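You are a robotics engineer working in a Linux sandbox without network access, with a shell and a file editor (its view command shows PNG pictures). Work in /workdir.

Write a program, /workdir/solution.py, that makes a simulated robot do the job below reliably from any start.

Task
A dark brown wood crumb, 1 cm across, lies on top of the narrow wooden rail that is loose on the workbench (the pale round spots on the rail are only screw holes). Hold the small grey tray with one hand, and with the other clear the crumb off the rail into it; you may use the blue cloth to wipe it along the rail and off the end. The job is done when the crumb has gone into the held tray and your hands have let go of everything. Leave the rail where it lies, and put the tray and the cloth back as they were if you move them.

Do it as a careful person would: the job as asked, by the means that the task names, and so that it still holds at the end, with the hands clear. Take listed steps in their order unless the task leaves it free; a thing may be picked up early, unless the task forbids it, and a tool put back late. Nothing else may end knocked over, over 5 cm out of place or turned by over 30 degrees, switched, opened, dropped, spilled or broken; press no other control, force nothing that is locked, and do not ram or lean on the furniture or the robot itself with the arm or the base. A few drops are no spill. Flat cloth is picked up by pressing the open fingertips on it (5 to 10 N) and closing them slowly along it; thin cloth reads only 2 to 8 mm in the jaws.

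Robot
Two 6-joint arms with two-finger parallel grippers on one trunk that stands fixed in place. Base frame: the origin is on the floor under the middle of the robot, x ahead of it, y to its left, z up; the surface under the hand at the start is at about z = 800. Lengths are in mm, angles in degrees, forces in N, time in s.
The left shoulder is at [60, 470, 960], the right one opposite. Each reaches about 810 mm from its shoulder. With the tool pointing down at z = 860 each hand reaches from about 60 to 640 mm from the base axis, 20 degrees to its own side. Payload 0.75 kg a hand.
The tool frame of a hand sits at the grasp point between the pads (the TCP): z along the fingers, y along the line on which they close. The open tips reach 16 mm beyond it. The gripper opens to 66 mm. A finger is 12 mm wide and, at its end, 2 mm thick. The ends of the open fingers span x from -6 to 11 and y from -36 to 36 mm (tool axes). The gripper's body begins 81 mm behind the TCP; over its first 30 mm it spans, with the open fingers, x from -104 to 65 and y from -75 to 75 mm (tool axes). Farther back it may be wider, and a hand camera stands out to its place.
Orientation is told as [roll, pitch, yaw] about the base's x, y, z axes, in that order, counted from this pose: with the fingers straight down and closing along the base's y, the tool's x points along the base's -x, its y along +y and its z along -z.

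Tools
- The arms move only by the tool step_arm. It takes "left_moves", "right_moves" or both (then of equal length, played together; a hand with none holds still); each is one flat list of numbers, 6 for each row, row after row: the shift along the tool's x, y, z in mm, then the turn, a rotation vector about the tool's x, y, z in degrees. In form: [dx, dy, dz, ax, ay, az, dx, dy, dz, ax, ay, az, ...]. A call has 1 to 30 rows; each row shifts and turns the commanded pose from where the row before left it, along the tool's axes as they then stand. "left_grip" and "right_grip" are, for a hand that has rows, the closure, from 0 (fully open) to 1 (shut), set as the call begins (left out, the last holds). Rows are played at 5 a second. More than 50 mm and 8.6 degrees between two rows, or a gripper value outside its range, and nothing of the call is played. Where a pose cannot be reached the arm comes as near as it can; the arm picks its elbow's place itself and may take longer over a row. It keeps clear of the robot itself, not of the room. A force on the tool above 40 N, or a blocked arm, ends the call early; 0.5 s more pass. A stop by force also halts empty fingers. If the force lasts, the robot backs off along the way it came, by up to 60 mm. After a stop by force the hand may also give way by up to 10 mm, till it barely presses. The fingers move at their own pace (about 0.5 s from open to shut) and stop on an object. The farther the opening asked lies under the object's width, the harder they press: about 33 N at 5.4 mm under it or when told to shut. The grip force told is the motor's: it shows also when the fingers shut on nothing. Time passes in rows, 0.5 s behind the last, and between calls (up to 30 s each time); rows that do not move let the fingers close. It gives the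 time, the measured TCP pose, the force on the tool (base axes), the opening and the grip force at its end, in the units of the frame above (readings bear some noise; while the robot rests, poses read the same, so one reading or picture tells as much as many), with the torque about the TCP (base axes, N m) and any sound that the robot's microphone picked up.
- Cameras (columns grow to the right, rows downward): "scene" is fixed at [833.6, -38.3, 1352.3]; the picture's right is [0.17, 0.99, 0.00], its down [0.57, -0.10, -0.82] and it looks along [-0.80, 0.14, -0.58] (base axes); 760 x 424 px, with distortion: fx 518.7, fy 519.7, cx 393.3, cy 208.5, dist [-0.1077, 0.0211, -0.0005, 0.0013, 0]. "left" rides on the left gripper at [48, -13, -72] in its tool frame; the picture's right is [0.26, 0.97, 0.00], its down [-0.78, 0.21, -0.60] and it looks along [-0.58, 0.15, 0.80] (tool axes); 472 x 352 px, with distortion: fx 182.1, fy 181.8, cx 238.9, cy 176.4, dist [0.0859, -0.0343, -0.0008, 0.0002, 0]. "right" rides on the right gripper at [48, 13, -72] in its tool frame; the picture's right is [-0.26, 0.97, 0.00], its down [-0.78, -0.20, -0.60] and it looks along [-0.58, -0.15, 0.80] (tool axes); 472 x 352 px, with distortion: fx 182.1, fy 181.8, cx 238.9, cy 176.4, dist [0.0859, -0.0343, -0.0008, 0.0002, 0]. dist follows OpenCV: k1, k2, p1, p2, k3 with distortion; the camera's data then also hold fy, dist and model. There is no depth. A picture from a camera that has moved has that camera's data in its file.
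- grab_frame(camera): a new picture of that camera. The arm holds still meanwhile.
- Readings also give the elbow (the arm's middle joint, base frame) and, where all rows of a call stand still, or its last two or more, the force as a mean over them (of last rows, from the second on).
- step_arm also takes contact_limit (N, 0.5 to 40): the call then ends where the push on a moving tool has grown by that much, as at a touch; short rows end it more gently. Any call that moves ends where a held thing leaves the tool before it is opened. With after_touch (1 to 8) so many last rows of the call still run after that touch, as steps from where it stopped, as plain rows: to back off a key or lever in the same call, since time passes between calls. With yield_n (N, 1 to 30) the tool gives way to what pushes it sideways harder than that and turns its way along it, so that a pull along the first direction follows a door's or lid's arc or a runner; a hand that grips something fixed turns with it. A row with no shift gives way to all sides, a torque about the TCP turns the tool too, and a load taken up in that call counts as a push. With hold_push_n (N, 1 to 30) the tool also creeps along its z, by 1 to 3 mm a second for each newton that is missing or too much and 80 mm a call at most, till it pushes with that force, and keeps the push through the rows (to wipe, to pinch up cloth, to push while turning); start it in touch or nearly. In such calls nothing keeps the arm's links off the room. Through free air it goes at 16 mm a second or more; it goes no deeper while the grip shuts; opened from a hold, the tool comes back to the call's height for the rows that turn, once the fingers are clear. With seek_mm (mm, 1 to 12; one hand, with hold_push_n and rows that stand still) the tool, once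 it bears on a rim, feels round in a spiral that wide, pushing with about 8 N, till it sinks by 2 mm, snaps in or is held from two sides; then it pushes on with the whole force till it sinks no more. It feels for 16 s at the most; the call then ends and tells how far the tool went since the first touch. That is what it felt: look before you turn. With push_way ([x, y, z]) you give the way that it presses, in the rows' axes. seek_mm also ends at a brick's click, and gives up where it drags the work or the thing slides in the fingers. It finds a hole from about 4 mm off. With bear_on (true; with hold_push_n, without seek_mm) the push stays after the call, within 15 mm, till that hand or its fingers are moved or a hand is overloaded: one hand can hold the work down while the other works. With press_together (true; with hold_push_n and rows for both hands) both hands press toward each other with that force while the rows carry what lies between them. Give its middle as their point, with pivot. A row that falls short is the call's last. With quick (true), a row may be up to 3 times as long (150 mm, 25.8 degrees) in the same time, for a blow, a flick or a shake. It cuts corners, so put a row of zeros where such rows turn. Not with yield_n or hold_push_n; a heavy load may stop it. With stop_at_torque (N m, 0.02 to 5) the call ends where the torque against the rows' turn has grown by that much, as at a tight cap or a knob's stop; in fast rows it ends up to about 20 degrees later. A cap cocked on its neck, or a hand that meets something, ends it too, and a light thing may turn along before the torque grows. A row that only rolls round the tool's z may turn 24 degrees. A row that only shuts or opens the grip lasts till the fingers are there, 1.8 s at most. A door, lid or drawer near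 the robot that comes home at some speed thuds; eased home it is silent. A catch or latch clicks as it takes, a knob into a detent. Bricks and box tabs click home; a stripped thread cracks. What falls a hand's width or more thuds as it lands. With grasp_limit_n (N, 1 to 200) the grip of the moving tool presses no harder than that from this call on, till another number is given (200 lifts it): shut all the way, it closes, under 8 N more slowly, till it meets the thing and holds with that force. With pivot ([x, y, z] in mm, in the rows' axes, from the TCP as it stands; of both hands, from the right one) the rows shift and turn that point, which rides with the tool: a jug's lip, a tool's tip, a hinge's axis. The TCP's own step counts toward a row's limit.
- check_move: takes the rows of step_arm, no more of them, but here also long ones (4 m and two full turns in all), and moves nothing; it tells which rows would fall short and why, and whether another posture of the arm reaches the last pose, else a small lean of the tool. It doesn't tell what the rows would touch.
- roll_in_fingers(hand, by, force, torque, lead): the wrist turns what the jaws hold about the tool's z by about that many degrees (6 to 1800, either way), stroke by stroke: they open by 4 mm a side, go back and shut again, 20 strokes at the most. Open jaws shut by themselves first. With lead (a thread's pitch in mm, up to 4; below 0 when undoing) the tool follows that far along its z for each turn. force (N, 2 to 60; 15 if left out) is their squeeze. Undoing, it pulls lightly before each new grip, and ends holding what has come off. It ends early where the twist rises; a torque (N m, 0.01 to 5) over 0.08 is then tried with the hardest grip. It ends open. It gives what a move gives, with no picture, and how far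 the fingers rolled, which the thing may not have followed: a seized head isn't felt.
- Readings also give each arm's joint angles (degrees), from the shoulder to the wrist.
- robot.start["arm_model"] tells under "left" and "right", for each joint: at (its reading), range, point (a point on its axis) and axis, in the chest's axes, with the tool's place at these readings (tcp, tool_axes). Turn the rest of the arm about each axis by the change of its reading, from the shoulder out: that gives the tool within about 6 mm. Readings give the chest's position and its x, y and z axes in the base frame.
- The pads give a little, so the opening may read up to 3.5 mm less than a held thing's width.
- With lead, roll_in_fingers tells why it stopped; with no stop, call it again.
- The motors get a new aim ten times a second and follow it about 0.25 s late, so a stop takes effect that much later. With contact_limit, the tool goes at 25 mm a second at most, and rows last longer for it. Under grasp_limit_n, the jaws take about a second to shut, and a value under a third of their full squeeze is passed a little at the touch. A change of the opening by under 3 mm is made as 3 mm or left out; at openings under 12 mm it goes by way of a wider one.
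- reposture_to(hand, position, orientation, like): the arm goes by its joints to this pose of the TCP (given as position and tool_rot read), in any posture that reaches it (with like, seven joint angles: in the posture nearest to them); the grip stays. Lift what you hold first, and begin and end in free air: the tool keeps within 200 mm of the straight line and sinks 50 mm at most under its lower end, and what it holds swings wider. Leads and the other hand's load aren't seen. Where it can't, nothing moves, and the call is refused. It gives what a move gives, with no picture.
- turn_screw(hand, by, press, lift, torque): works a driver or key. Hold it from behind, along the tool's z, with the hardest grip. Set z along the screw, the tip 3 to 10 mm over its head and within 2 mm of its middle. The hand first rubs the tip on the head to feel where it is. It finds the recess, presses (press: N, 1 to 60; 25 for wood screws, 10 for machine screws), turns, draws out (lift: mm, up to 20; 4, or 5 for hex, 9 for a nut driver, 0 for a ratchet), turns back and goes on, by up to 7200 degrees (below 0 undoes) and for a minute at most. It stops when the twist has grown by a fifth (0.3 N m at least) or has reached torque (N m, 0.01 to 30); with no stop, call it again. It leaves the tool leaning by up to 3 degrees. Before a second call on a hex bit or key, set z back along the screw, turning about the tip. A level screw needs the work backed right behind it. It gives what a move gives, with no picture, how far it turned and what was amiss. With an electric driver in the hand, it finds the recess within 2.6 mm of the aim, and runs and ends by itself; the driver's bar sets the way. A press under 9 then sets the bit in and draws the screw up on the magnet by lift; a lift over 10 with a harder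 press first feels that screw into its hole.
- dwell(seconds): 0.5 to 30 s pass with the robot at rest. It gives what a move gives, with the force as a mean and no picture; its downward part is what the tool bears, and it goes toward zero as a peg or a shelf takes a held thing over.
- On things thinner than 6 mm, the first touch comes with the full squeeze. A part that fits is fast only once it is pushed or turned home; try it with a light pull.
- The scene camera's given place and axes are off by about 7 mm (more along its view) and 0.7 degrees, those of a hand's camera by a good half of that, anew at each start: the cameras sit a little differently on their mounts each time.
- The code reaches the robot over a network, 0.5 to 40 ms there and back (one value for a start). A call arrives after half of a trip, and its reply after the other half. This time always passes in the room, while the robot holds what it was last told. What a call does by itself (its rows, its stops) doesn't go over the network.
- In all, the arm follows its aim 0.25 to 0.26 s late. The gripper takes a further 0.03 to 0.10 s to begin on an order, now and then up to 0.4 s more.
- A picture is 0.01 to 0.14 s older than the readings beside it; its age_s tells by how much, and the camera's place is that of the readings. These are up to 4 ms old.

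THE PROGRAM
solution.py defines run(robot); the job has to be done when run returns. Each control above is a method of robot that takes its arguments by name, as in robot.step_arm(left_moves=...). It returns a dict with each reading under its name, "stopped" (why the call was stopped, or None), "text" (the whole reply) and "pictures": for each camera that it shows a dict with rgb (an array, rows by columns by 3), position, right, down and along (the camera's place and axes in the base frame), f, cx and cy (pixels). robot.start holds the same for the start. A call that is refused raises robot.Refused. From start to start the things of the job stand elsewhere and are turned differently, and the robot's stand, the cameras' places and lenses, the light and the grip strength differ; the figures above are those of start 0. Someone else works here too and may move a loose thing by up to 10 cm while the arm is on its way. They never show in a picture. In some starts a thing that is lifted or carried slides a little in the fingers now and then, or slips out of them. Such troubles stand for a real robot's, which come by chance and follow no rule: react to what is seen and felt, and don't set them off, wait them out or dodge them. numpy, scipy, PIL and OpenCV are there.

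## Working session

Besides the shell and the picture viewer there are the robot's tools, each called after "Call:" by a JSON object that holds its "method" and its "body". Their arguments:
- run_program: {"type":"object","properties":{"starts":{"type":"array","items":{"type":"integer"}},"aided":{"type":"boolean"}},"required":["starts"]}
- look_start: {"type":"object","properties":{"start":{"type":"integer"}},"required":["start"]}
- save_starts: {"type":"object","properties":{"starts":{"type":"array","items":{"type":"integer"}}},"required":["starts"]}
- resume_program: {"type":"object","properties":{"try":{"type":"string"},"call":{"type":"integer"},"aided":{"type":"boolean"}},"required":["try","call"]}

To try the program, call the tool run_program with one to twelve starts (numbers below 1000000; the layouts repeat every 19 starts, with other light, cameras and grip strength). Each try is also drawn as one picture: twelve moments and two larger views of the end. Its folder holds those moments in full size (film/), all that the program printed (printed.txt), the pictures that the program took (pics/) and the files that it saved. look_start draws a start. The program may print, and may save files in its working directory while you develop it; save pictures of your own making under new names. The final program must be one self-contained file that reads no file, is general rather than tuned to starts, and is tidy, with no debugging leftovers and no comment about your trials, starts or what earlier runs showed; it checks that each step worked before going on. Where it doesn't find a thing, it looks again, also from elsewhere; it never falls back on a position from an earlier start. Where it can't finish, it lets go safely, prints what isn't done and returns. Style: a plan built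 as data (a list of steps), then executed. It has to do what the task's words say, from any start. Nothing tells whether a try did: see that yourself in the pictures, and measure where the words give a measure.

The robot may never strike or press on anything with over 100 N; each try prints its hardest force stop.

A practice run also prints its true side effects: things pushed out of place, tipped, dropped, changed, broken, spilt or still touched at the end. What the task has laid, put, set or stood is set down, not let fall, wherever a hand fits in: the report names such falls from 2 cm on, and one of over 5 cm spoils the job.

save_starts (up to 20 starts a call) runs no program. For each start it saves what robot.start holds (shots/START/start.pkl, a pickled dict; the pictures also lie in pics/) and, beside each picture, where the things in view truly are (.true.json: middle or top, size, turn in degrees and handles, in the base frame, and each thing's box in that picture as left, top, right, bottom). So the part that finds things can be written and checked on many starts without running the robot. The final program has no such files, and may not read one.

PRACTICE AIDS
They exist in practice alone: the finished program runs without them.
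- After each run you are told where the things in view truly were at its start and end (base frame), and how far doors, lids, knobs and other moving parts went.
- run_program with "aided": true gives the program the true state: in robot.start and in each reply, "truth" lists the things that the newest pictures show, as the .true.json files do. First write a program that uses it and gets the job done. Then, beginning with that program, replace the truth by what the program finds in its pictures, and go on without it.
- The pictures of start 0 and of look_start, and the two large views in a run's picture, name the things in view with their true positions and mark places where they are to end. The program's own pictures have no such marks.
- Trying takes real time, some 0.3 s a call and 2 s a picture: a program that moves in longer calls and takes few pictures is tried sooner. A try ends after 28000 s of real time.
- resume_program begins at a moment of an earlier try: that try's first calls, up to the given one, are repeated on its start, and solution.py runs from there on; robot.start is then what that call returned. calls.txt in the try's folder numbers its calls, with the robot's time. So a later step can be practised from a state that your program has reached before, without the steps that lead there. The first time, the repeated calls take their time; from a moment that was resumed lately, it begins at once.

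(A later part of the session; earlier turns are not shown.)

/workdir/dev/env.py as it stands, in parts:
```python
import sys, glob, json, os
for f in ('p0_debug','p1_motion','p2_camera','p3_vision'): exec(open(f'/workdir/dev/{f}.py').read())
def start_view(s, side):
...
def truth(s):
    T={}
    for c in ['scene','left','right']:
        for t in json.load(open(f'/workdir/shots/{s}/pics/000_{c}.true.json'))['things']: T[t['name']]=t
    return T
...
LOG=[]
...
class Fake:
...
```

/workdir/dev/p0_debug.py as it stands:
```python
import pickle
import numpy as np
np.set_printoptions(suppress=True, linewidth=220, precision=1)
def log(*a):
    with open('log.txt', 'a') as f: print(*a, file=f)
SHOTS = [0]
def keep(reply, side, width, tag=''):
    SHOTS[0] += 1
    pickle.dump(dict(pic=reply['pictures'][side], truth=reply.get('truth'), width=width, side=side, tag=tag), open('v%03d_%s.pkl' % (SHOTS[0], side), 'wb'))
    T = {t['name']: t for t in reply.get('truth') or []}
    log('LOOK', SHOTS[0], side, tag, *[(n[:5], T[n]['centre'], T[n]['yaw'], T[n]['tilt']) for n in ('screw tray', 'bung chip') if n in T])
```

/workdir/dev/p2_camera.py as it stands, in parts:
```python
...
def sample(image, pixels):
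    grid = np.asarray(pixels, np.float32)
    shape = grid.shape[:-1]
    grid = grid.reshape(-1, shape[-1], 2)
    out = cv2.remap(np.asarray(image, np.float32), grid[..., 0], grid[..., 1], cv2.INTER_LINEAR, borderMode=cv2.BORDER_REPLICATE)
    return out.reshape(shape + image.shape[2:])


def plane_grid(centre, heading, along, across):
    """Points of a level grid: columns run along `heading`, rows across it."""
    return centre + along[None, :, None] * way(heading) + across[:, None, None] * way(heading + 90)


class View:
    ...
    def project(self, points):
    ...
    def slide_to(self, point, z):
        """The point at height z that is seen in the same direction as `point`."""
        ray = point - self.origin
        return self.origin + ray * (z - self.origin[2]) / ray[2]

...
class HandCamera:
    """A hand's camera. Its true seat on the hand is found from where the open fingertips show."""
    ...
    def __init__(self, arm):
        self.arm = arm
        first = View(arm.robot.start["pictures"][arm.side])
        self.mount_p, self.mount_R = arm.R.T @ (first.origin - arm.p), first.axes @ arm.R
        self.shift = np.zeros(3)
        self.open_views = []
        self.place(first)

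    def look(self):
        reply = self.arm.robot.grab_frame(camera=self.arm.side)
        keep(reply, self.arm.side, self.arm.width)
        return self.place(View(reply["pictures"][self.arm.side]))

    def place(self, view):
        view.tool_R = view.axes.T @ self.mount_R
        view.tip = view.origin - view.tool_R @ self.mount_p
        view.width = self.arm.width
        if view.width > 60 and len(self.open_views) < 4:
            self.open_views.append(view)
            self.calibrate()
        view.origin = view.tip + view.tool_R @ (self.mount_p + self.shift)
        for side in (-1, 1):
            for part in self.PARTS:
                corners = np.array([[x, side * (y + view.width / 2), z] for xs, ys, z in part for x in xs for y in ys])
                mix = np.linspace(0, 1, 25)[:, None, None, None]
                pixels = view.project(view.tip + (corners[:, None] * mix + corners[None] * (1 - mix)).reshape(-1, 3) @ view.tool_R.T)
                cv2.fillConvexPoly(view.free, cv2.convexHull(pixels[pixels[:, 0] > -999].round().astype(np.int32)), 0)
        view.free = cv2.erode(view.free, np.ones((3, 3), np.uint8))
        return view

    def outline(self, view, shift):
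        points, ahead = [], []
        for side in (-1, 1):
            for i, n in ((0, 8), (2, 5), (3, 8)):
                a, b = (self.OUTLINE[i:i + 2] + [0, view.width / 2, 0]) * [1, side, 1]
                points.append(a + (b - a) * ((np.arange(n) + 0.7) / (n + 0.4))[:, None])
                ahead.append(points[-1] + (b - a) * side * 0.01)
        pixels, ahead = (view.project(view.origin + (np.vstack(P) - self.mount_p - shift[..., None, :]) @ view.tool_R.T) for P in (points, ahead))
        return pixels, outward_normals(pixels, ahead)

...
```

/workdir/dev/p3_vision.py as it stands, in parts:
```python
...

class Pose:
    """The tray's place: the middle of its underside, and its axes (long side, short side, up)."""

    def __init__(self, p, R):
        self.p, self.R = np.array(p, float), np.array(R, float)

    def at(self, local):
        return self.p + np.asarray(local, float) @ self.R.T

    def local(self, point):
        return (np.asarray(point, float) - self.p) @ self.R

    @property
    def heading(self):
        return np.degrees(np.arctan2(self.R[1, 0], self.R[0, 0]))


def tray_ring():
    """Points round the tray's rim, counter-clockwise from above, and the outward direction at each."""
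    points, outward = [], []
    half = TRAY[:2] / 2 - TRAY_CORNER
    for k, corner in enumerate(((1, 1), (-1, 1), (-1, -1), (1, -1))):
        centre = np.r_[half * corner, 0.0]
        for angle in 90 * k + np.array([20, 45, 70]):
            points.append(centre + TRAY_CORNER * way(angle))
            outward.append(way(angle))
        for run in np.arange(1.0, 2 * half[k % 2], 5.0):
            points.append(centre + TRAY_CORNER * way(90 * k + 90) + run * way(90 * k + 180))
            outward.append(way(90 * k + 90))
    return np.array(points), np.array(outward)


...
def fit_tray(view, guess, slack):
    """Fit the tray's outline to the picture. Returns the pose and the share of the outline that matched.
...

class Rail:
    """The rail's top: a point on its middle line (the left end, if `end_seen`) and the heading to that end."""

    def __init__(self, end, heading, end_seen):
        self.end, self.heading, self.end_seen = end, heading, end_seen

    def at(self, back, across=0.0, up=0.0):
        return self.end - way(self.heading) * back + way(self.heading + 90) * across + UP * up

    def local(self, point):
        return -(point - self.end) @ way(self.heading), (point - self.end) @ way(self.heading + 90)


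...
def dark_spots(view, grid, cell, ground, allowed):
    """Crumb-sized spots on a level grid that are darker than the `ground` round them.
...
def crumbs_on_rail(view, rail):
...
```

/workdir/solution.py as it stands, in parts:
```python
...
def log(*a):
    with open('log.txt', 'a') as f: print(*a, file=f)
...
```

View /tmp/a.png

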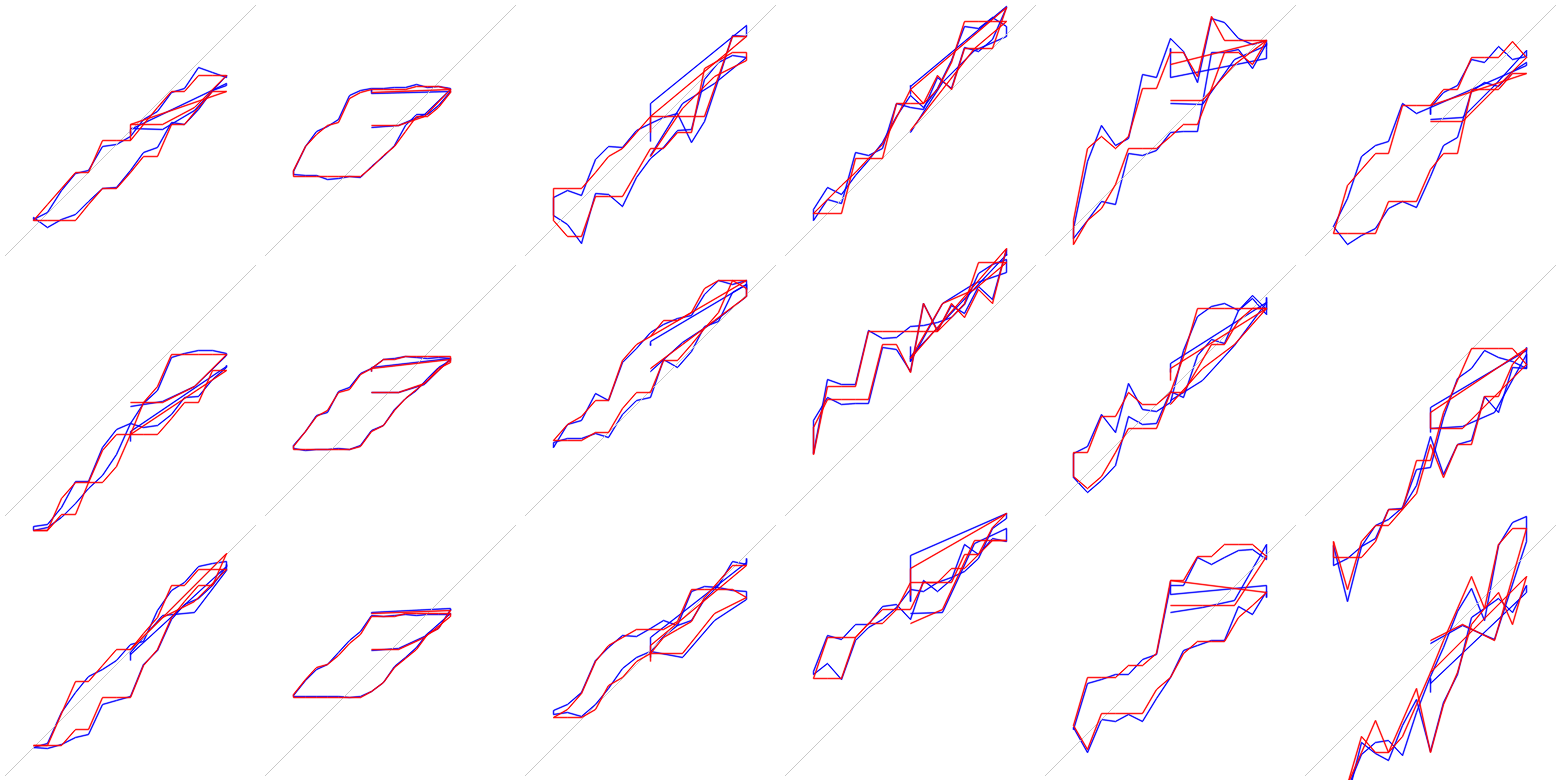

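```bash
cd /workdir
cat > build.sh <<'E'
#!/bin/bash
cd /workdir
if [ "$1" = final ]; then cat dev/p[1-4]*.py | grep -vE '^\s*(log|keep)\(' > solution.py
else cat dev/p[0-4]*.py > solution.py; fi
python3 -m py_compile solution.py && rm -rf __pycache__ && wc -l solution.py
E
chmod +x build.sh
cat > dev/p1_motion.py <<'E'
"""Clear a wood crumb off a rail into a tray.

The left hand takes the tray by one wall and holds it just off the rail's end. The right hand pinches
the crumb off the rail and sets it down in the held tray. The tray then goes back to its place.

Lengths are in mm and angles in degrees. A hand's position is the point between its fingertips. Each
hand steers by its own camera, so that the error in its readings drops out as it comes near.
"""
from collections import Counter, namedtuple

import cv2
import numpy as np
from scipy import ndimage
from scipy.optimize import least_squares
from scipy.spatial.transform import Rotation

UP = np.array([0.0, 0.0, 1.0])
TIP = np.array([0.0, 0.0, 16.0])        # from the TCP to the fingertips, in tool axes
OPEN = 66.0
BENCH_Z = 800.0
TRAY = np.array([130.0, 90.0, 32.0])
TRAY_CORNER, TRAY_FLARE, TRAY_WALL = 10.0, 1.0, 2.0
RAIL = np.array([641.0, 32.0, 38.0])
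CRUMB_HEIGHT = 5.0


class Setback(Exception):
    """A step did not work out."""


# ---------------------------------------------------------------- geometry

def turn(vector):
    return Rotation.from_rotvec(vector, degrees=True).as_matrix()


def turn_of(matrix):
    return Rotation.from_matrix(matrix).as_rotvec(degrees=True)


def way(heading):
    return np.array([np.cos(np.radians(heading)), np.sin(np.radians(heading)), 0.0])


def wrap(angle):
    return (angle + 180.0) % 360.0 - 180.0


def apart(a, b):
    """The level distance between two points."""
    return float(np.linalg.norm((a - b)[:2]))


def leaning(heading, lean):
    """Tool axes that point down and `lean` degrees toward `heading`, with the camera on that side."""
    s, c = np.sin(np.radians(lean)), np.cos(np.radians(lean))
    x, z = way(heading) * c + UP * s, way(heading) * s - UP * c
    return np.column_stack([x, np.cross(z, x), z])


class Pose:
    """A place and three axes. The tray's are the middle of its underside and its long side, short side and up."""

    def __init__(self, p, R):
        self.p, self.R = np.array(p, float), np.array(R, float)

    def at(self, local):
        return self.p + np.asarray(local, float) @ self.R.T

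    def local(self, point):
        return (np.asarray(point, float) - self.p) @ self.R

    def __matmul__(self, other):
        return Pose(self.at(other.p), self.R @ other.R)

    def inverse(self):
        return Pose(-self.p @ self.R, self.R.T)

    def shifted(self, by):
        return Pose(self.p + by, self.R)

    @property
    def heading(self):
        return np.degrees(np.arctan2(self.R[1, 0], self.R[0, 0]))


# ---------------------------------------------------------------- arms

class Chain:
    """Forward and inverse kinematics of one arm."""

    def __init__(self, model, chest):
        self.used = [i for i, axis in enumerate(model["axis"]) if np.linalg.norm(axis) > 0.5]
        self.q0 = np.array(model["at"], float)[self.used]
        self.range = np.array(model["range"], float)[self.used]
        self.axes = np.array(model["axis"], float)[self.used]
        self.axes /= np.linalg.norm(self.axes, axis=1)[:, None]
        self.points = np.array(model["point"], float)[self.used] + chest
        self.R0 = Rotation.from_matrix(np.array(model["tool_axes"], float).T).as_matrix()
        self.p0 = np.array(model["tcp"], float) + chest + self.R0 @ TIP

    def forward(self, q):
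        """The hand's pose and the Jacobian at the joint angles q."""
        R, t, axes, points = np.eye(3), np.zeros(3), [], []
        for axis, point, T in zip(self.axes, self.points, turn(self.axes * (q - self.q0)[:, None])):
            axes.append(R @ axis)
            points.append(R @ point + t)
            t, R = t + R @ (point - T @ point), R @ T
        p, axes = R @ self.p0 + t, np.array(axes)
        return Pose(p, R @ self.R0), np.vstack([np.radians(np.cross(axes, p - np.array(points))).T, axes.T])

    def inverse(self, goal, seed):
        q = np.array(seed, float)
        for _ in range(40):
            pose, J = self.forward(q)
            miss = np.r_[goal.p - pose.p, turn_of(goal.R @ pose.R.T)]
            if np.abs(miss).max() < 0.005:
                return q
            step = np.linalg.solve(J.T @ J + 1e-4 * np.eye(6), J.T @ miss)
            q += step * min(1.0, 15.0 / np.abs(step).max())
        return None

    def ease(self, goal):
        """How many degrees this pose keeps from the joints' stops, a straight elbow and a straight wrist."""
        q = self.inverse(goal, self.q0)
        if q is None:
            return -90.0
        return min((q - self.range[:, 0]).min(), (self.range[:, 1] - q).min(), q[2] - 25.0, q[4] - 12.0)


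class Arm:
    """One arm, moved along joint paths with the dead band of each joint's friction made up for."""

    def __init__(self, robot, side):
        self.robot, self.side = robot, side
        self.chain = Chain(robot.start["arm_model"][side], np.array(robot.start["chest position"], float))
        self.read(robot.start)
        self.aim = self.pose
        self.offset = np.zeros(6)
        self.sense = np.zeros(6)

    def read(self, reply):
        side = self.side
        R = Rotation.from_euler("xyz", reply[side + "_tool_rot"], degrees=True).as_matrix() @ np.diag([-1.0, 1.0, -1.0])
        self.pose = Pose(np.array(reply[side + "_position"], float) + R @ TIP, R)
        self.width = reply[side + "_gripper_width"]
        joints = np.array(reply[side + "_joint angles"], float)[self.chain.used]
        q = self.chain.inverse(self.pose, joints)
        self.q = joints if q is None else q

    def lead(self, q):
        """How far each joint's command has to run ahead of q. The shoulder's share grows with its load."""
        load = np.clip(q[1] / 30.0, -0.3, 1.6)
        middle = np.array([0.05, -0.05 - 0.5 * load, 0.0, 0.0, -0.1, 0.0])
        half = np.array([0.1, 1.0 + 0.25 * load, 0.22, 0.08, 0.2, 0.05])
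        return middle + self.offset + half * self.sense

    def play(self, aims, **options):
        """Command these poses in turn. Returns False if the robot stopped on the way."""
        rows = []
        for aim in aims:
            shift, spin = aim.at(-TIP) - self.aim.at(-TIP), turn_of(self.aim.R.T @ aim.R)
            n = int(max(np.linalg.norm(shift) / 48.0, np.linalg.norm(spin) / 8.3)) + 1
            rows += [np.r_[(self.aim.R @ turn(spin * i / n)).T @ shift / n, spin / n] for i in range(n)]
            self.aim = aim
        for k in range(0, len(rows), 30):
            reply = self.robot.step_arm(**{self.side + "_moves": np.ravel(rows[k:k + 30]).tolist()}, **options)
            self.read(reply)
            if reply["stopped"]:
                log('STOP', self.side, reply["stopped"])
                self.aim, self.offset = self.pose, np.zeros(6)
                return False
        return True

    def follow(self, path, learn):
        aims, before = [], self.q
        for q in path:
            moving = np.abs(q - before) > 0.06
            self.sense = np.where(moving, np.sign(q - before), self.sense)
            before = np.where(moving, q, before)
            aims.append(self.chain.forward(q + self.lead(q))[0])
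        done = self.play(aims)
        if done and learn:
            self.offset = np.clip(self.offset + 0.6 * np.clip(path[-1] - self.q, -1.0, 1.0), -2.5, 2.5)
        return done

    def line(self, goal, pace):
        """Joint angles along the straight way to `goal`, about `pace` mm apart."""
        shift, spin = goal.p - self.pose.p, turn_of(goal.R @ self.pose.R.T)
        n = int(max(np.linalg.norm(shift) / pace, np.linalg.norm(spin) / min(6.0, pace / 2.5)) * 1.25) + 1
        path, q = [], self.q
        for s in np.arange(1, n + 1) / n:
            s = 0.5 * s + 0.5 * s * s * (3 - 2 * s)
            q = self.chain.inverse(Pose(self.pose.p + shift * s, turn(spin * s) @ self.pose.R), q)
            if q is None or (q < self.chain.range[:, 0]).any() or (q > self.chain.range[:, 1]).any():
                raise Setback("the %s hand does not reach %s" % (self.side, goal.p.round()))
            path.append(q)
        return path

    def move(self, goal, pace=25.0, within=None, learn=True):
        """Go straight to `goal`; with `within`, go on correcting till the hand is that near."""
        path = self.line(goal, pace)
        done = self.follow(path, learn)
        for _ in range(4 if within else 0):
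            if not done or np.linalg.norm(self.pose.p - goal.p) < within:
                break
            done = self.follow(path[-1:], learn)
        log('move', self.side, goal.p.round(1), 'err', (self.pose.p - goal.p).round(1), 'q', self.q.round(0), 'off', self.offset.round(1))
        if not done:
            raise Setback("the %s hand was stopped on its way" % self.side)

    def lower_till_touch(self, goal, depth):
        """Sink straight down from `goal`, `depth` mm at most, till the hand stalls on something."""
        heights = [self.pose.p[2]]
        for sunk in np.arange(2.0, depth, 2.0):
            self.move(goal.shifted(-UP * sunk), pace=4.0, learn=False)
            heights.append(self.pose.p[2])
            if len(heights) > 2 and heights[-3] - heights[-1] < 1.3 and heights[-1] > goal.p[2] - sunk + 2.5:
                return True
        return False

    def grip(self, width, force=200.0, wait=2):
        self.play([self.aim] * wait, **{self.side + "_grip": float(1.0 - width / OPEN), "grasp_limit_n": force})
        log('grip', self.side, width, '->', self.width)
E
python3 - <<'E'
s=open('/workdir/dev/p2_camera.py').read()
s=s.replace("self.mount_p, self.mount_R = arm.R.T @ (first.origin - arm.p), first.axes @ arm.R","self.mount_p, self.mount_R = arm.pose.local(first.origin), first.axes @ arm.pose.R")
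s=s.replace("""        view.tool_R = view.axes.T @ self.mount_R
        view.tip = view.origin - view.tool_R @ self.mount_p
""","""        R = view.axes.T @ self.mount_R
        view.hand = Pose(view.origin - R @ self.mount_p, R)
""")
s=s.replace("view.origin = view.tip + view.tool_R @ (self.mount_p + self.shift)","view.origin = view.hand.at(self.mount_p + self.shift)")
s=s.replace("view.project(view.tip + (corners[:, None] * mix + corners[None] * (1 - mix)).reshape(-1, 3) @ view.tool_R.T)","view.project(view.hand.at((corners[:, None] * mix + corners[None] * (1 - mix)).reshape(-1, 3)))")
s=s.replace("@ view.tool_R.T) for P","@ view.hand.R.T) for P")
s=s.replace("def look(self):","def look(self):")
open('/workdir/dev/p2_camera.py','w').write(s)
s=open('/workdir/dev/p3_vision.py').read()
a=s.index('class Pose:'); b=s.index('def tray_ring')
s=s[:a]+s[b:]
open('/workdir/dev/p3_vision.py','w').write(s)
E
grep -n "tool_R\|view.tip" dev/p2*.py dev/p3*.py; python3 - <<'E'
import pickle,numpy as np
d=pickle.load(open('/workdir/shots/0/start.pkl','rb'))
for s in('left','right'): print(d['arm_model'][s]['range'], d['arm_model'][s]['at'])
for s in range(20):
    d=pickle.load(open(f'/workdir/shots/{s}/start.pkl','rb')); print(s,d['left_position'],d['left_tool_rot'],d['right_position'],d['right_tool_rot'])
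E
```

```text
[[-175.0, 175.0], [-104.0, 70.0], [0.0, 0.0], [2.0, 178.0], [-175.0, 175.0], [-105.0, 126.0], [-175.0, 175.0]] [40.39, 6.56, 0.0, 82.33, 0.07, 91.88, 40.28]
[[-175.0, 175.0], [-104.0, 70.0], [0.0, 0.0], [2.0, 178.0], [-175.0, 175.0], [-105.0, 126.0], [-175.0, 175.0]] [52.15, 18.01, 0.0, 73.82, 0.06, 88.9, 52.06]
0 [357.5, 216.6, 1057.3] [0.4, 0.6, -0.1] [333.9, -117.0, 1017.6] [-0.5, 0.4, 0.0]
1 [296.1, 193.6, 1117.1] [0.4, 0.4, -0.1] [350.2, -53.6, 1017.0] [-0.6, 0.3, 0.0]
2 [266.4, 116.0, 1066.3] [0.6, 0.3, 0.0] [264.3, -119.5, 1081.8] [-0.5, 0.3, 0.0]
3 [375.9, 184.0, 1018.0] [0.5, 0.4, -0.1] [326.7, -135.0, 1055.3] [-0.3, 0.3, 0.1]
4 [283.9, 212.7, 1116.9] [0.5, 0.4, 0.0] [350.0, -55.5, 1017.0] [-0.7, 0.4, 0.1]
5 [376.1, 182.8, 1017.4] [0.5, 0.6, -0.1] [319.6, -152.5, 1038.4] [-0.6, 0.4, 0.0]
6 [357.0, 219.5, 1069.6] [0.4, 0.4, 0.0] [343.6, -84.1, 1016.7] [-0.7, 0.5, 0.1]
7 [304.5, 181.9, 1102.2] [0.5, 0.3, -0.1] [346.6, -71.4, 1016.8] [-0.7, 0.5, 0.1]
8 [310.3, 171.1, 1097.8] [0.5, 0.5, -0.1] [280.7, -70.7, 1047.3] [-0.7, 0.4, 0.1]
9 [262.4, 124.2, 1086.3] [0.6, 0.3, -0.1] [278.1, -82.0, 1063.0] [-0.6, 0.4, 0.1]
10 [301.3, 186.8, 1131.4] [0.5, 0.3, -0.1] [278.4, -80.4, 1061.4] [-0.6, 0.3, 0.1]
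11 [306.4, 177.5, 1080.4] [0.4, 0.4, 0.0] [345.5, -76.6, 1016.8] [-0.6, 0.4, 0.0]
12 [349.0, 229.8, 1075.6] [0.4, 0.7, 0.0] [286.3, -46.6, 1052.3] [-0.7, 0.4, 0.1]
13 [350.6, 272.0, 1107.0] [0.3, 0.4, -0.1] [347.4, -68.3, 1040.0] [-0.5, 0.5, 0.2]
14 [339.7, 244.6, 1098.2] [0.4, 0.4, 0.1] [283.2, -63.1, 1077.4] [-0.5, 0.3, 0.2]
15 [347.1, 234.7, 1086.8] [0.4, 0.5, 0.0] [338.8, -101.7, 1017.2] [-0.7, 0.5, 0.1]
16 [301.0, 186.1, 1092.0] [0.4, 0.4, -0.1] [272.9, -98.4, 1078.2] [-0.6, 0.3, 0.0]
17 [281.9, 215.4, 1120.7] [0.5, 0.3, 0.0] [337.5, -106.2, 1047.1] [-0.6, 0.5, 0.1]
18 [364.8, 204.5, 1017.8] [0.5, 0.6, 0.0] [333.5, -119.3, 1017.5] [-0.6, 0.4, 0.1]
19 [316.8, 159.2, 1059.6] [0.5, 0.5, -0.1] [282.0, -67.7, 1070.4] [-0.6, 0.4, 0.0]
```

```bash
cd /workdir; python3 - <<'E'
s=open('dev/p1_motion.py').read()
s=s.replace('''    def line(self, goal, pace):
        """Joint angles along the straight way to `goal`, about `pace` mm apart."""
        shift, spin = goal.p - self.pose.p, turn_of(goal.R @ self.pose.R.T)
''','''    def line(self, goal, pace, about):
        """Joint angles on the way to `goal`. The point `about` (tool axes) goes straight, some `pace` mm a step."""
        start = self.pose.at(about)
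        shift, spin = goal.at(about) - start, turn_of(goal.R @ self.pose.R.T)
''')
s=s.replace('''            q = self.chain.inverse(Pose(self.pose.p + shift * s, turn(spin * s) @ self.pose.R), q)
''','''            R = turn(spin * s) @ self.pose.R
            q = self.chain.inverse(Pose(start + shift * s - R @ about, R), q)
''')
s=s.replace("within=None, learn=True):","within=None, learn=True, about=(0.0, 0.0, 0.0)):").replace("path = self.line(goal, pace)","path = self.line(goal, pace, about)")
open('dev/p1_motion.py','w').write(s)
s=open('dev/p3_vision.py').read()
s=s.replace('''class Rail:''','''def locate_tray(view, guess):
    """The tray near its expected pose, else wherever the picture shows it. Returns its pose, or None."""
    pose, share = fit_tray(view, guess, 10.0)
    log('locate_tray', round(share, 2), pose.p, round(pose.heading, 1), 'tilt', np.degrees(pose.R[:2, 2]))
    if share < 0.7:
        pose = find_tray(view, guess.p[2])
    if pose and abs(wrap(pose.heading - guess.heading)) > 90:
        pose = Pose(pose.p, pose.R @ turn(UP * 180))
    return pose


class Rail:''')
s+='''

def crumbs_on_bench(view, rail):
    cell = 1.0
    along, across = np.arange(-400, 260, cell), np.arange(-190, 190, cell)
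    grid = plane_grid(rail.at(0, 0, CRUMB_HEIGHT / 2 - RAIL[2]), rail.heading, along, across)
    bench = (sample(view.bench, view.project(grid)) > 0.5).astype(np.uint8)
    ground = cv2.morphologyEx(bench, cv2.MORPH_CLOSE, cv2.getStructuringElement(cv2.MORPH_ELLIPSE, (19, 19))) > 0
    return dark_spots(view, grid, cell, ground, ground)


def crumbs_in_tray(view, tray):
    cell = 0.8
    grid = plane_grid(UP * (TRAY_WALL + CRUMB_HEIGHT / 2), 0, np.arange(-75, 75, cell), np.arange(-55, 55, cell))
    floor = (np.abs(grid[..., :2]) < TRAY[:2] / 2).all(-1)
    return dark_spots(view, tray.at(grid), cell, floor, floor)
'''
open('dev/p3_vision.py','w').write(s)
E
cat > dev/p4_job.py <<'E'


# ---------------------------------------------------------------- choosing poses

TRAY_JAWS, CRUMB_JAWS = 34.0, 19.0      # openings for the approach
TRAY_LIFT, TRAY_GAP = 18.0, 12.0        # the held tray: over the bench, off the rail's end
STAND_FRONT, STAND_TOP = 195.0, 865.0   # the robot's own stand


def room_for_hand(hand, width, rail):
    """The least distance from a hand at this pose to the rail and to the robot's stand."""
    rings = ((-1.2, 8.4, 3.0, 0.0), (-5.0, 13.0, 10.0, -18.0), (-8.5, 18.0, 17.0, -38.0), (-13.0, 31.0, 23.0, -60.0))
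    fingers = [[x, side * (width / 2 + y), z] for *xs, y, z in rings for x in xs for side in (-1, 1)]
    points = hand.at(fingers + [[x, y, -97.0] for x in (-104, 0, 65) for y in (-75, -40, 0, 40, 75)])
    back, across = rail.local(points)
    off_rail = np.column_stack([np.maximum(-back, back - RAIL[0]), np.abs(across) - RAIL[1] / 2, points[:, 2] - rail.end[2]])
    off_stand = points[:, [0, 2]] - [STAND_FRONT, STAND_TOP]
    return min(np.linalg.norm(np.maximum(off, 0), axis=1).min() for off in (off_rail, off_stand))


def tray_grips():
    """The ways to pinch one of the tray's walls, leaning along it, as poses in the tray's axes."""
    for wall in (0, 90, 180, 270):
        out, behind = (TRAY[1] / 2, 26.0) if wall % 180 else (TRAY[0] / 2, 10.0)
        for heading in (wall - 90, wall + 90):
            for lean in (28.0, 20.0):
                yield Pose(way(wall) * (out - 1.5) - way(heading) * behind + UP * (TRAY[2] - 22.0), leaning(heading, lean))


def off_the_end(tray, rail, gap):
    """The tray shifted level till it lies in line with the rail, `gap` mm off its end."""
    extent = np.abs(way(rail.heading - tray.heading)[:2]) @ (TRAY[:2] / 2 - TRAY_CORNER) + TRAY_CORNER
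    return Pose(np.r_[rail.at(-gap - extent)[:2], tray.p[2]], tray.R)


def holding_pose(tray, grip, rail):
    """The tray lifted off the rail's end, turned so that the left hand keeps away from the right one."""
    on_short_wall = abs(grip.p[0]) > TRAY[1] / 2
    twist = 25.0 * np.sign(grip.p @ way(grip.heading + 90)) * on_short_wall
    by = wrap(rail.heading + 180 + twist - grip.heading - tray.heading)
    return off_the_end(Pose(tray.p + UP * TRAY_LIFT, tray.R @ turn(UP * by)), rail, 35.0)


def choose_grip(arm, tray, rail):
    def merit(grip):
        hand = tray @ grip
        turning = abs(wrap(hand.heading - rail.heading - 180))
        if turning > 115:
            return -np.inf
        ease = min(arm.chain.ease(pose) for pose in (hand, hand.shifted(UP * 100), holding_pose(tray, grip, rail) @ grip))
        worst = min(ease, room_for_hand(hand, TRAY_JAWS, rail), 18.0)
        return worst + (worst > 0) * (abs(grip.p[1]) / 10 + 20 * grip.R[2, 0] - turning / 45)

    grip = max(tray_grips(), key=merit)
    log('grip choice', grip.p, round((tray @ grip).heading), 'merit', round(merit(grip), 1))
    if merit(grip) <= 0:
        raise Setback("no wall of the tray can be taken")
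    return grip


def over_crumb(crumb, R):
    """The hand's pose with the crumb between the fingertips, toward their lower corner."""
    pad = np.array([3.6 - 4.5 * R[2, 0], 0.0, 0.0])
    return Pose(np.r_[(crumb - R @ (pad - [0, 0, 2.0]))[:2], crumb[2] - CRUMB_HEIGHT / 2], R)


def choose_pinch(arm, crumb, rail):
    """Tool axes for the pinch: closing across the rail, or along it where the rail is in the way."""
    def merit(choice):
        twist, lean = choice
        hand = over_crumb(crumb, leaning(rail.heading + twist, lean))
        room = room_for_hand(hand.shifted(UP * 10), CRUMB_JAWS, rail)
        return min(arm.chain.ease(hand), arm.chain.ease(hand.shifted(UP * 55)), 2 * room, 14.0) - abs(twist + 5) / 30 - abs(lean - 14) / 4

    twist, lean = max(((twist, lean) for twist in (-20, -5, 25, 60, 90) for lean in (-12, -4, 6, 14, 22)), key=merit)
    log('pinch choice', twist, lean, round(merit((twist, lean)), 1))
    return leaning(rail.heading + twist, lean)


def way_round(start, goal, rail):
    """Tray poses that lead from `start` to `goal` round the rail's end, turning only well clear of it."""
    def leaving(pose):
        back, across = rail.local(pose.p)
        short = back + np.hypot(*TRAY[:2]) / 2 + 15.0
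        if short < 5:
            return [pose]
        aside = way(rail.heading + 90) * np.sign(across) * 10.0 * (abs(across) > TRAY[1] / 2)
        return [pose, pose.shifted(aside + way(rail.heading) * short)]

    return leaving(start) + leaving(goal)[::-1]


# ---------------------------------------------------------------- the job

LEFT_LOOKOUTS = [Pose([400, 230, 1060], leaning(-90, 35)), Pose([340, 120, 1040], leaning(-90, 25)),
                 Pose([470, 200, 1000], leaning(-70, 30)), Pose([380, 340, 1040], leaning(-90, 25))]
RIGHT_LOOKOUTS = [Pose([380, -190, 1030], leaning(90, 35)), Pose([430, -250, 1000], leaning(90, 35)),
                  Pose([340, -130, 1000], leaning(100, 25))]
CRUMB_LOOKOUTS = [(70, 0, 110), (90, 12, 60), (170, 0, 70), (60, 70, 90), (90, -50, 90), (190, 70, 90), (270, 0, 90)]


class Job:
    """What is known so far, and the steps that add to it. `facts` holds what has been checked to be so."""

    def __init__(self, robot):
        self.robot = robot
        self.left, self.right = Arm(robot, "left"), Arm(robot, "right")
        self.left_eye, self.right_eye = HandCamera(self.left), HandCamera(self.right)
        self.facts = set()
        self.tray = self.left_rail = None       # as the left hand sees them
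        self.rail = self.held_tray = None       # as the right hand sees them
        self.home = None                        # the tray's pose before it was first taken
        self.in_hand = None                     # the tray's pose in the left hand's axes
        self.crumb = None

    # -- looking

    def find_rail(self):
        for lookout in RIGHT_LOOKOUTS:
            self.right.move(lookout)
            self.rail = find_rail(self.right_eye.look())
            if self.rail and self.rail.end_seen:
                log('rail', self.rail.end, round(self.rail.heading, 1))
                return self.facts.add("rail found")
        raise Setback("the rail's end is not to be seen")

    def find_tray(self):
        self.raise_hand(self.left, 90.0)
        for lookout in LEFT_LOOKOUTS:
            self.left.move(lookout)
            view = self.left_eye.look()
            rail = find_rail(view)
            agrees = rail and rail.end_seen and apart(rail.end, self.rail.end) < 130
            self.left_rail = rail if agrees else self.left_rail or self.rail
            self.tray = find_tray(view)
            log('left rail', agrees, self.left_rail.end, round(self.left_rail.heading, 1))
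            if self.tray:
                return self.facts.add("tray found")
        raise Setback("the tray is not to be seen")

    def look_at_rail(self):
        """A picture from the right hand. It also brings the rail's place up to date."""
        view = self.right_eye.look()
        rail = find_rail(view)
        if rail and not rail.end_seen:
            rail = Rail(rail.at(rail.local(self.rail.end)[0]), rail.heading, True)
        view.rail = rail or self.rail
        if view.hand.p[2] > self.rail.end[2] + 40:
            self.rail = view.rail
        return view

    def spot_crumb(self, view):
        """The middle of the crumb, on the rail or else on the bench, or None."""
        on_rail, on_bench = crumbs_on_rail(view, view.rail), []
        spots = [p for contrast, p in on_rail if contrast > (0.15 if view.rail.local(p)[0] > 12 else 0.22)]
        if not spots:
            on_bench = crumbs_on_bench(view, view.rail)
            spots = [p for contrast, p in on_bench if contrast > 0.5]
        log('spots', [(round(c, 2), p) for c, p in on_rail[:3]], [(round(c, 2), p) for c, p in on_bench[:2]])
        return spots[0] if spots else None

    def shows_crumb_inside(self, view, tray):
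        spots = crumbs_in_tray(view, tray)
        log('inside', [(round(c, 2), tray.local(p)) for c, p in spots[:3]])
        return any(contrast > 0.45 for contrast, _ in spots)

    def check_tray_held(self):
        """Measure how the tray sits in the left hand; it may have slid, or slipped out."""
        view = self.left_eye.look()
        pose, share = fit_tray(view, view.hand @ self.in_hand, 12.0)
        in_hand = view.hand.inverse() @ pose
        log('in hand', round(share, 2), 'width', self.left.width, 'slid', in_hand.inverse().p - self.in_hand.inverse().p, turn_of(self.in_hand.R.T @ in_hand.R))
        if share < 0.55 or in_hand.inverse().p[2] > TRAY[2] - 8:
            self.facts -= {"tray found", "tray held", "tray brought", "tray lined up"}
            self.left.grip(TRAY_JAWS)
            raise Setback("the tray is not in the hand")
        self.in_hand = in_hand

    def check_crumb_held(self):
        if not 1.5 < self.right.width < 11.0:
            self.facts -= {"crumb found", "crumb held"}
            raise Setback("the crumb is not in the fingers")

    # -- moving

    def raise_hand(self, arm, height):
        """Straight up, till the fingertips are so high over the bench."""
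        short = BENCH_Z + height - arm.pose.p[2]
        if short > 3:
            arm.move(arm.pose.shifted(UP * short), pace=8.0)

    def make_room(self):
        """Take the right hand back along the rail, away from the tray."""
        if self.rail.local(self.right.pose.p)[0] < 150:
            self.raise_hand(self.right, 75.0)
            self.right.move(Pose(self.rail.at(190, 0, 50), leaning(self.rail.heading, 20)), pace=15.0)

    def carry_tray(self, goal):
        start = self.left.pose @ self.in_hand
        for pose in way_round(Pose(np.r_[start.p[:2], goal.p[2]], start.R), goal, self.left_rail):
            self.left.move(pose @ self.in_hand.inverse(), pace=10.0, about=self.in_hand.p)
        self.check_tray_held()

    # -- the steps

    def take_tray(self):
        self.make_room()
        self.raise_hand(self.left, 70.0)
        grip = choose_grip(self.left, self.tray, self.left_rail)
        for height, leeway in ((110, 35.0), (45, 15.0), (45, 6.0), (0, 7.0)):
            self.left.move((self.tray @ grip).shifted(UP * height), pace=20.0 if height else 7.0)
            before, self.tray = self.tray, locate_tray(self.left_eye.look(), self.tray)
            if not self.tray:
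                self.facts.discard("tray found")
                raise Setback("the tray is not where it was seen")
            if apart(self.tray.at(grip.p), before.at(grip.p)) > leeway or abs(wrap(self.tray.heading - before.heading)) > leeway:
                raise Setback("the tray has moved")
            if self.left.width > TRAY_JAWS + 5 or self.left.width < TRAY_JAWS - 5:
                self.left.grip(TRAY_JAWS)
        self.home = self.home or self.tray
        self.left.grip(0.0, wait=5)
        self.in_hand = grip.inverse()
        self.facts.add("tray held")
        self.left.move(self.left.pose.shifted(UP * TRAY_LIFT), pace=4.0)
        self.check_tray_held()

    def bring_tray(self):
        self.carry_tray(holding_pose(self.tray, self.in_hand.inverse(), self.left_rail))
        self.facts.add("tray brought")

    def line_up_tray(self):
        """The right camera sees both the rail's end and the tray, and so guides the left hand."""
        self.raise_hand(self.right, 75.0)
        self.right.move(Pose(self.rail.at(45, 10, 130), leaning(self.rail.heading, 32)))
        for _ in range(3):
            view = self.look_at_rail()
            self.held_tray = locate_tray(view, self.left.pose @ self.in_hand)
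            if not self.held_tray:
                raise Setback("the right hand does not see the tray")
            miss = off_the_end(self.held_tray, self.rail, TRAY_GAP).p - self.held_tray.p
            log('line up', miss)
            if np.linalg.norm(miss) < 7:
                return self.facts.add("tray lined up")
            self.left.move(self.left.pose.shifted(miss), pace=6.0)
        raise Setback("the tray does not come to the rail's end")

    def find_crumb(self):
        self.raise_hand(self.right, 75.0)
        self.right.grip(OPEN)
        for back, across, height in CRUMB_LOOKOUTS:
            self.right.move(Pose(self.rail.at(back, across, height), leaning(self.rail.heading, 28)))
            view = self.look_at_rail()
            tray = locate_tray(view, self.held_tray) if "crumb touched" in self.facts and back < 80 else None
            if tray and self.shows_crumb_inside(view, tray):
                self.check_tray_held()
                return self.facts.add("crumb in tray")
            self.crumb = self.spot_crumb(view)
            if self.crumb is not None:
                return self.facts.add("crumb found")
        raise Setback("the crumb is not to be seen")

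    def follow_crumb(self, height, leeway):
        """Look at the crumb again, as lying at this height. It must be about where it was."""
        view = self.look_at_rail()
        crumb = self.spot_crumb(view)
        if crumb is None:
            self.facts.discard("crumb found")
            raise Setback("the crumb is not where it was seen")
        before, self.crumb = self.crumb, crumb
        if apart(crumb, before) > leeway:
            raise Setback("the crumb has moved")
        self.crumb = view.slide_to(crumb, height)

    def pinch_crumb(self):
        self.raise_hand(self.right, 70.0)
        self.right.grip(CRUMB_JAWS)
        R = choose_pinch(self.right, self.crumb, self.rail)
        for height, leeway in ((55, 30.0), (15, 9.0)):
            self.right.move(over_crumb(self.crumb, R).shifted(UP * height), pace=15.0)
            self.follow_crumb(self.crumb[2], leeway)
        height = 10.0
        for _ in range(3):
            above = over_crumb(self.crumb, R).shifted(UP * height)
            self.right.move(above.shifted(UP * 5), pace=4.0)
            self.right.move(above, pace=3.0)
            if not self.right.lower_till_touch(above, height + 18):
                raise Setback("the fingertips do not come down by the crumb")
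            self.follow_crumb(self.right.pose.p[2] + CRUMB_HEIGHT / 2, 8.0)
            miss = self.right.pose.local(over_crumb(self.crumb, R).p)
            log('touch', self.right.pose.p, 'miss', miss)
            if abs(miss[0]) < 1.8 and abs(miss[1]) < 3.0:
                break
            height = 5.0
        self.facts.add("crumb touched")
        self.right.grip(0.0, force=5.0, wait=6)
        self.check_crumb_held()
        self.facts.add("crumb held")
        self.right.move(self.right.pose.shifted(UP * 13), pace=3.0)
        self.check_crumb_held()

    def set_crumb_in_tray(self):
        self.check_tray_held()
        holder = self.in_hand.inverse().p
        spots = [np.array([x, y, 0.0]) for x in (-37, -18, 0, 18, 37) for y in (-17, 0, 17)]
        spot = max(spots, key=lambda s: apart(s, holder) - 1.5 * apart(self.held_tray.at(s), self.rail.end))
        R = leaning(self.rail.heading - 10, 27)
        self.raise_hand(self.right, RAIL[2] + 10)
        self.right.move(Pose(self.rail.at(25, 0, 14), R), pace=8.0)
        self.raise_hand(self.right, self.held_tray.at(UP * TRAY[2])[2] + 16 - BENCH_Z)
        for height in (TRAY[2] + 14, TRAY_WALL + 8):
            self.check_crumb_held()
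            tray = locate_tray(self.right_eye.look(), self.held_tray)
            if not tray:
                self.facts.discard("tray lined up")
                raise Setback("the right hand does not see the tray")
            self.held_tray = tray
            self.right.move(Pose(tray.at(spot + UP * height), R), pace=6.0)
        self.check_tray_held()
        self.right.grip(15.0)
        self.facts -= {"crumb found", "crumb held"}
        self.raise_hand(self.right, 115.0)
        view = self.right_eye.look()
        if not self.shows_crumb_inside(view, locate_tray(view, self.held_tray) or self.held_tray):
            raise Setback("the crumb does not show in the tray")
        self.facts.add("crumb in tray")

    def put_tray_back(self):
        self.make_room()
        self.carry_tray(self.home.shifted(UP * TRAY_LIFT))
        above = self.home.shifted(UP * 8) @ self.in_hand.inverse()
        self.left.move(above, pace=3.0)
        touched = self.left.lower_till_touch(above, 22.0)
        log('set down', touched, self.left.pose.p - above.p)
        self.left.grip(TRAY_JAWS)
        self.facts -= {"tray found", "tray held", "tray brought", "tray lined up"}
        self.raise_hand(self.left, 55.0)
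        self.tray = locate_tray(self.left_eye.look(), self.home)
        if not self.tray or apart(self.tray.p, self.home.p) > 12 or abs(wrap(self.tray.heading - self.home.heading)) > 8:
            raise Setback("the tray does not stand as it stood")
        self.facts.add("tray back")

    def clear_hands(self):
        for arm in (self.right, self.left):
            self.raise_hand(arm, 170.0)
            arm.grip(OPEN)
        view = self.left_eye.look()
        self.shows_crumb_inside(view, locate_tray(view, self.home) or self.home)
        self.facts.add("hands clear")

    def take_stock(self):
        """After a setback: find out what the hands still hold."""
        reply = self.robot.dwell(seconds=0.5)
        self.left.read(reply)
        self.right.read(reply)
        for fact, check in (("crumb held", self.check_crumb_held), ("tray held", self.check_tray_held)):
            try:
                if fact in self.facts:
                    check()
            except Setback as setback:
                print("Setback:", setback)

    def let_go(self):
        """Give up safely: set down what is held, and lift the hands."""
        def set_crumb_down():
            above = Pose(self.rail.at(60, 0, 14), leaning(self.rail.heading - 5, 14))
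            self.raise_hand(self.right, 70.0)
            self.right.move(above, pace=8.0)
            self.right.lower_till_touch(above, 28.0)
            self.right.grip(CRUMB_JAWS)

        def set_tray_down():
            self.left.lower_till_touch(self.left.pose, 40.0)
            self.left.grip(TRAY_JAWS)

        for fact, action in (("crumb held", set_crumb_down), ("tray held", self.put_tray_back), ("tray held", set_tray_down)):
            try:
                if fact in self.facts:
                    action()
            except (Setback, self.robot.Refused) as setback:
                print("Setback:", setback)
        for arm in (self.right, self.left):
            try:
                self.raise_hand(arm, 170.0)
            except (Setback, self.robot.Refused) as setback:
                print("Setback:", setback)


# A step is due as long as none of the facts under `unless` holds. The first step that is due is done
# next, so after a setback the plan goes on from wherever the checks have put it.
Step = namedtuple("Step", "name action unless tries")
PLAN = [
    Step("find the rail", Job.find_rail, {"rail found"}, 2),
    Step("find the tray", Job.find_tray, {"tray found", "tray back"}, 8),
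    Step("take hold of the tray", Job.take_tray, {"tray held", "tray back"}, 12),
    Step("bring the tray to the rail", Job.bring_tray, {"tray brought", "crumb in tray"}, 8),
    Step("line the tray up with the rail's end", Job.line_up_tray, {"tray lined up", "crumb in tray"}, 8),
    Step("find the crumb", Job.find_crumb, {"crumb found", "crumb in tray"}, 8),
    Step("pinch the crumb", Job.pinch_crumb, {"crumb held", "crumb in tray"}, 12),
    Step("set the crumb down in the tray", Job.set_crumb_in_tray, {"crumb in tray"}, 8),
    Step("put the tray back", Job.put_tray_back, {"tray back"}, 6),
    Step("clear the hands", Job.clear_hands, {"hands clear"}, 3),
]


def run(robot):
    job, tried = Job(robot), Counter()
    while True:
        due = [step for step in PLAN if not step.unless & job.facts]
        if not due:
            print("Done: the crumb is in the tray, and the tray is back in its place.")
            return
        step = due[0]
        tried[step.name] += 1
        if tried[step.name] > step.tries:
            job.let_go()
            print("Not done:", "; ".join(step.name for step in due))
            return
        log('STEP', step.name)
        try:
            step.action(job)
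        except (Setback, robot.Refused) as setback:
            log('SETBACK', setback)
            print("Setback (%s): %s" % (step.name, setback))
            job.take_stock()
E
python3 - <<'E'
s=open('/workdir/dev/p0_debug.py').read()
s=s.replace("for n in ('screw tray', 'bung chip') if n in T])","for n in ('screw tray', 'bung chip') if n in T])").replace("*[(n[:5], T[n]['centre'], T[n]['yaw'], T[n]['tilt'])","*['%s %s %d %d' % (n[-4:], [int(v) for v in T[n]['centre']], T[n]['yaw'], T[n]['tilt'])")
s=s.replace("print(*a, file=f)","print(' '.join(str(x) for x in a).replace('array', '').replace('np.float64', ''), file=f)")
open('/workdir/dev/p0_debug.py','w').write(s)
s=open('/workdir/dev/env.py').read()
s=s.replace("'p3_vision')","'p3_vision','p4_job')")
open('/workdir/dev/env.py','w').write(s)
E
./build.sh; python3 - <<'E'
exec(open('/workdir/dev/env.py').read())
import time
for s in range(19):
    T=truth(s); t=T['screw tray']; r=T['aft toe rail']
    rb=Fake(pickle.load(open(f'/workdir/shots/{s}/start.pkl','rb'))); L=Arm(rb,'left'); A=Arm(rb,'right')
    tray=Pose(np.r_[t['centre'][:2],800],turn(UP*t['yaw'])); rail=Rail(np.array([r['centre'][0],r['centre'][1]+320,838.]),90,True)
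    t0=time.time(); g=choose_grip(L,tray,rail); h=tray@g; hp=holding_pose(tray,g,rail)@g
    R=choose_pinch(A,rail.at(50,0,2.5),rail)
    print(s,tray.p[:2],t['yaw'],rail.end[:2],g.p[:2],round(h.heading),round(np.degrees(np.arcsin(g.R[2,0]))),LOG[-2][-1],'ease',[round(L.chain.ease(x)) for x in (h,h.shifted(UP*110),hp)],'room',round(room_for_hand(h,34,rail)),LOG[-1][1:],round(time.time()-t0,2))
print([round(L.chain.ease(p)) for p in LEFT_LOOKOUTS],[round(A.chain.ease(p)) for p in RIGHT_LOOKOUTS])
for x,y in((470,20),(420,-30),(420,20)):
    rail=Rail(np.array([x,y,838.]),90,True)
    print([round(A.chain.ease(Pose(rail.at(*c),leaning(90,28)))) for c in CRUMB_LOOKOUTS], round(A.chain.ease(Pose(rail.at(45,10,130),leaning(90,32)))), [round(A.chain.ease(Pose(rail.at(-42,a,h),leaning(80,27)))) for a in(-20,0,20) for h in (-10,77)])
E
```

```text
1028 solution.py
0 [367. 100.] -166.0 [420.  20.] [-26.  -43.5] -166 28 30.1 ease [27, 29, 26] room 89 (-5, 14, 14.0) 0.13
1 [410. 134.] 152.0 [420.  20.] [ 63.5 -10. ] -118 28 27.8 ease [40, 55, 41] room 110 (-5, 14, 14.0) 0.12
2 [526.  69.] -142.0 [420. -30.] [-63.5 -10. ] -52 28 27.5 ease [25, 20, 22] room 151 (-5, 14, 14.0) 0.11
3 [345.  69.] 6.0 [470.  20.] [26.  43.5] -174 28 29.9 ease [23, 25, 31] room 44 (-5, 14, 14.0) 0.22
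4 [286. 102.] 39.0 [420.  20.] [26.  43.5] -141 28 30.6 ease [44, 54, 26] room 61 (-5, 14, 14.0) 0.11
5 [312.  17.] 24.0 [420.  20.] [26.  43.5] -156 28 30.3 ease [29, 37, 26] room 47 (-5, 14, 14.0) 0.13
6 [567. 106.] -83.0 [470.  20.] [-26.  -43.5] -83 28 31.6 ease [28, 36, 31] room 98 (-5, 14, 14.0) 0.25
7 [381. 132.] -49.0 [420.  20.] [63.5 10. ] -139 28 27.3 ease [21, 27, 21] room 49 (-5, 14, 14.0) 0.11
8 [430. 104.] -93.0 [420.  20.] [-26.   43.5] -93 28 31.7 ease [32, 41, 36] room 103 (-5, 14, 14.0) 0.14
9 [364.  63.] -53.0 [470. -30.] [-63.5  10. ] -143 28 27.2 ease [36, 46, 34] room 104 (-5, 14, 14.0) 0.11
10 [504.  97.] 3.0 [470.  20.] [-26.   43.5] 3 28 29.7 ease [28, 43, 30] room 74 (-5, 14, 14.0) 0.24
11 [309.  93.] -43.0 [420.  20.] [63.5 10. ] -133 28 27.4 ease [29, 38, 21] room 26 (-5, 14, 14.0) 0.12
12 [305. 153.] -162.0 [420.  20.] [-26.   43.5] -162 28 30.1 ease [30, 35, 36] room 72 (-5, 14, 14.0) 0.12
13 [565. 155.] -156.0 [470.  20.] [ 26.  -43.5] 24 28 29.2 ease [31, 39, 30] room 48 (-5, 14, 14.0) 0.24
14 [511. 113.] 44.0 [420.  20.] [26.  43.5] -136 28 28.7 ease [16, 17, 26] room 142 (-5, 14, 14.0) 0.14
15 [328. 136.] -102.0 [420. -30.] [-26.   43.5] -102 28 31.5 ease [31, 46, 34] room 121 (-5, 14, 14.0) 0.09
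16 [368. 105.] -19.0 [420.  20.] [63.5 10. ] -109 28 28.0 ease [31, 40, 21] room 61 (-5, 14, 14.0) 0.15
17 [323. 132.] 24.0 [420. -30.] [26.  43.5] -156 28 30.3 ease [39, 42, 26] room 111 (-5, 14, 14.0) 0.09
18 [365.  78.] -129.0 [470. -30.] [-26.   43.5] -129 28 30.9 ease [24, 32, 26] room 83 (-5, 14, 14.0) 0.12
[50, 46, 48, 44] [55, 56, 56]
[35, 37, 44, 44, 25, 43, 52] 34 [-3, -90, 10, -7, 15, 11]
[47, 38, 42, 37, 43, 41, 50] 46 [26, 31, 29, 34, 29, 32]
[43, 39, 41, 38, 37, 38, 47] 44 [17, 16, 20, 24, 23, 26]
```

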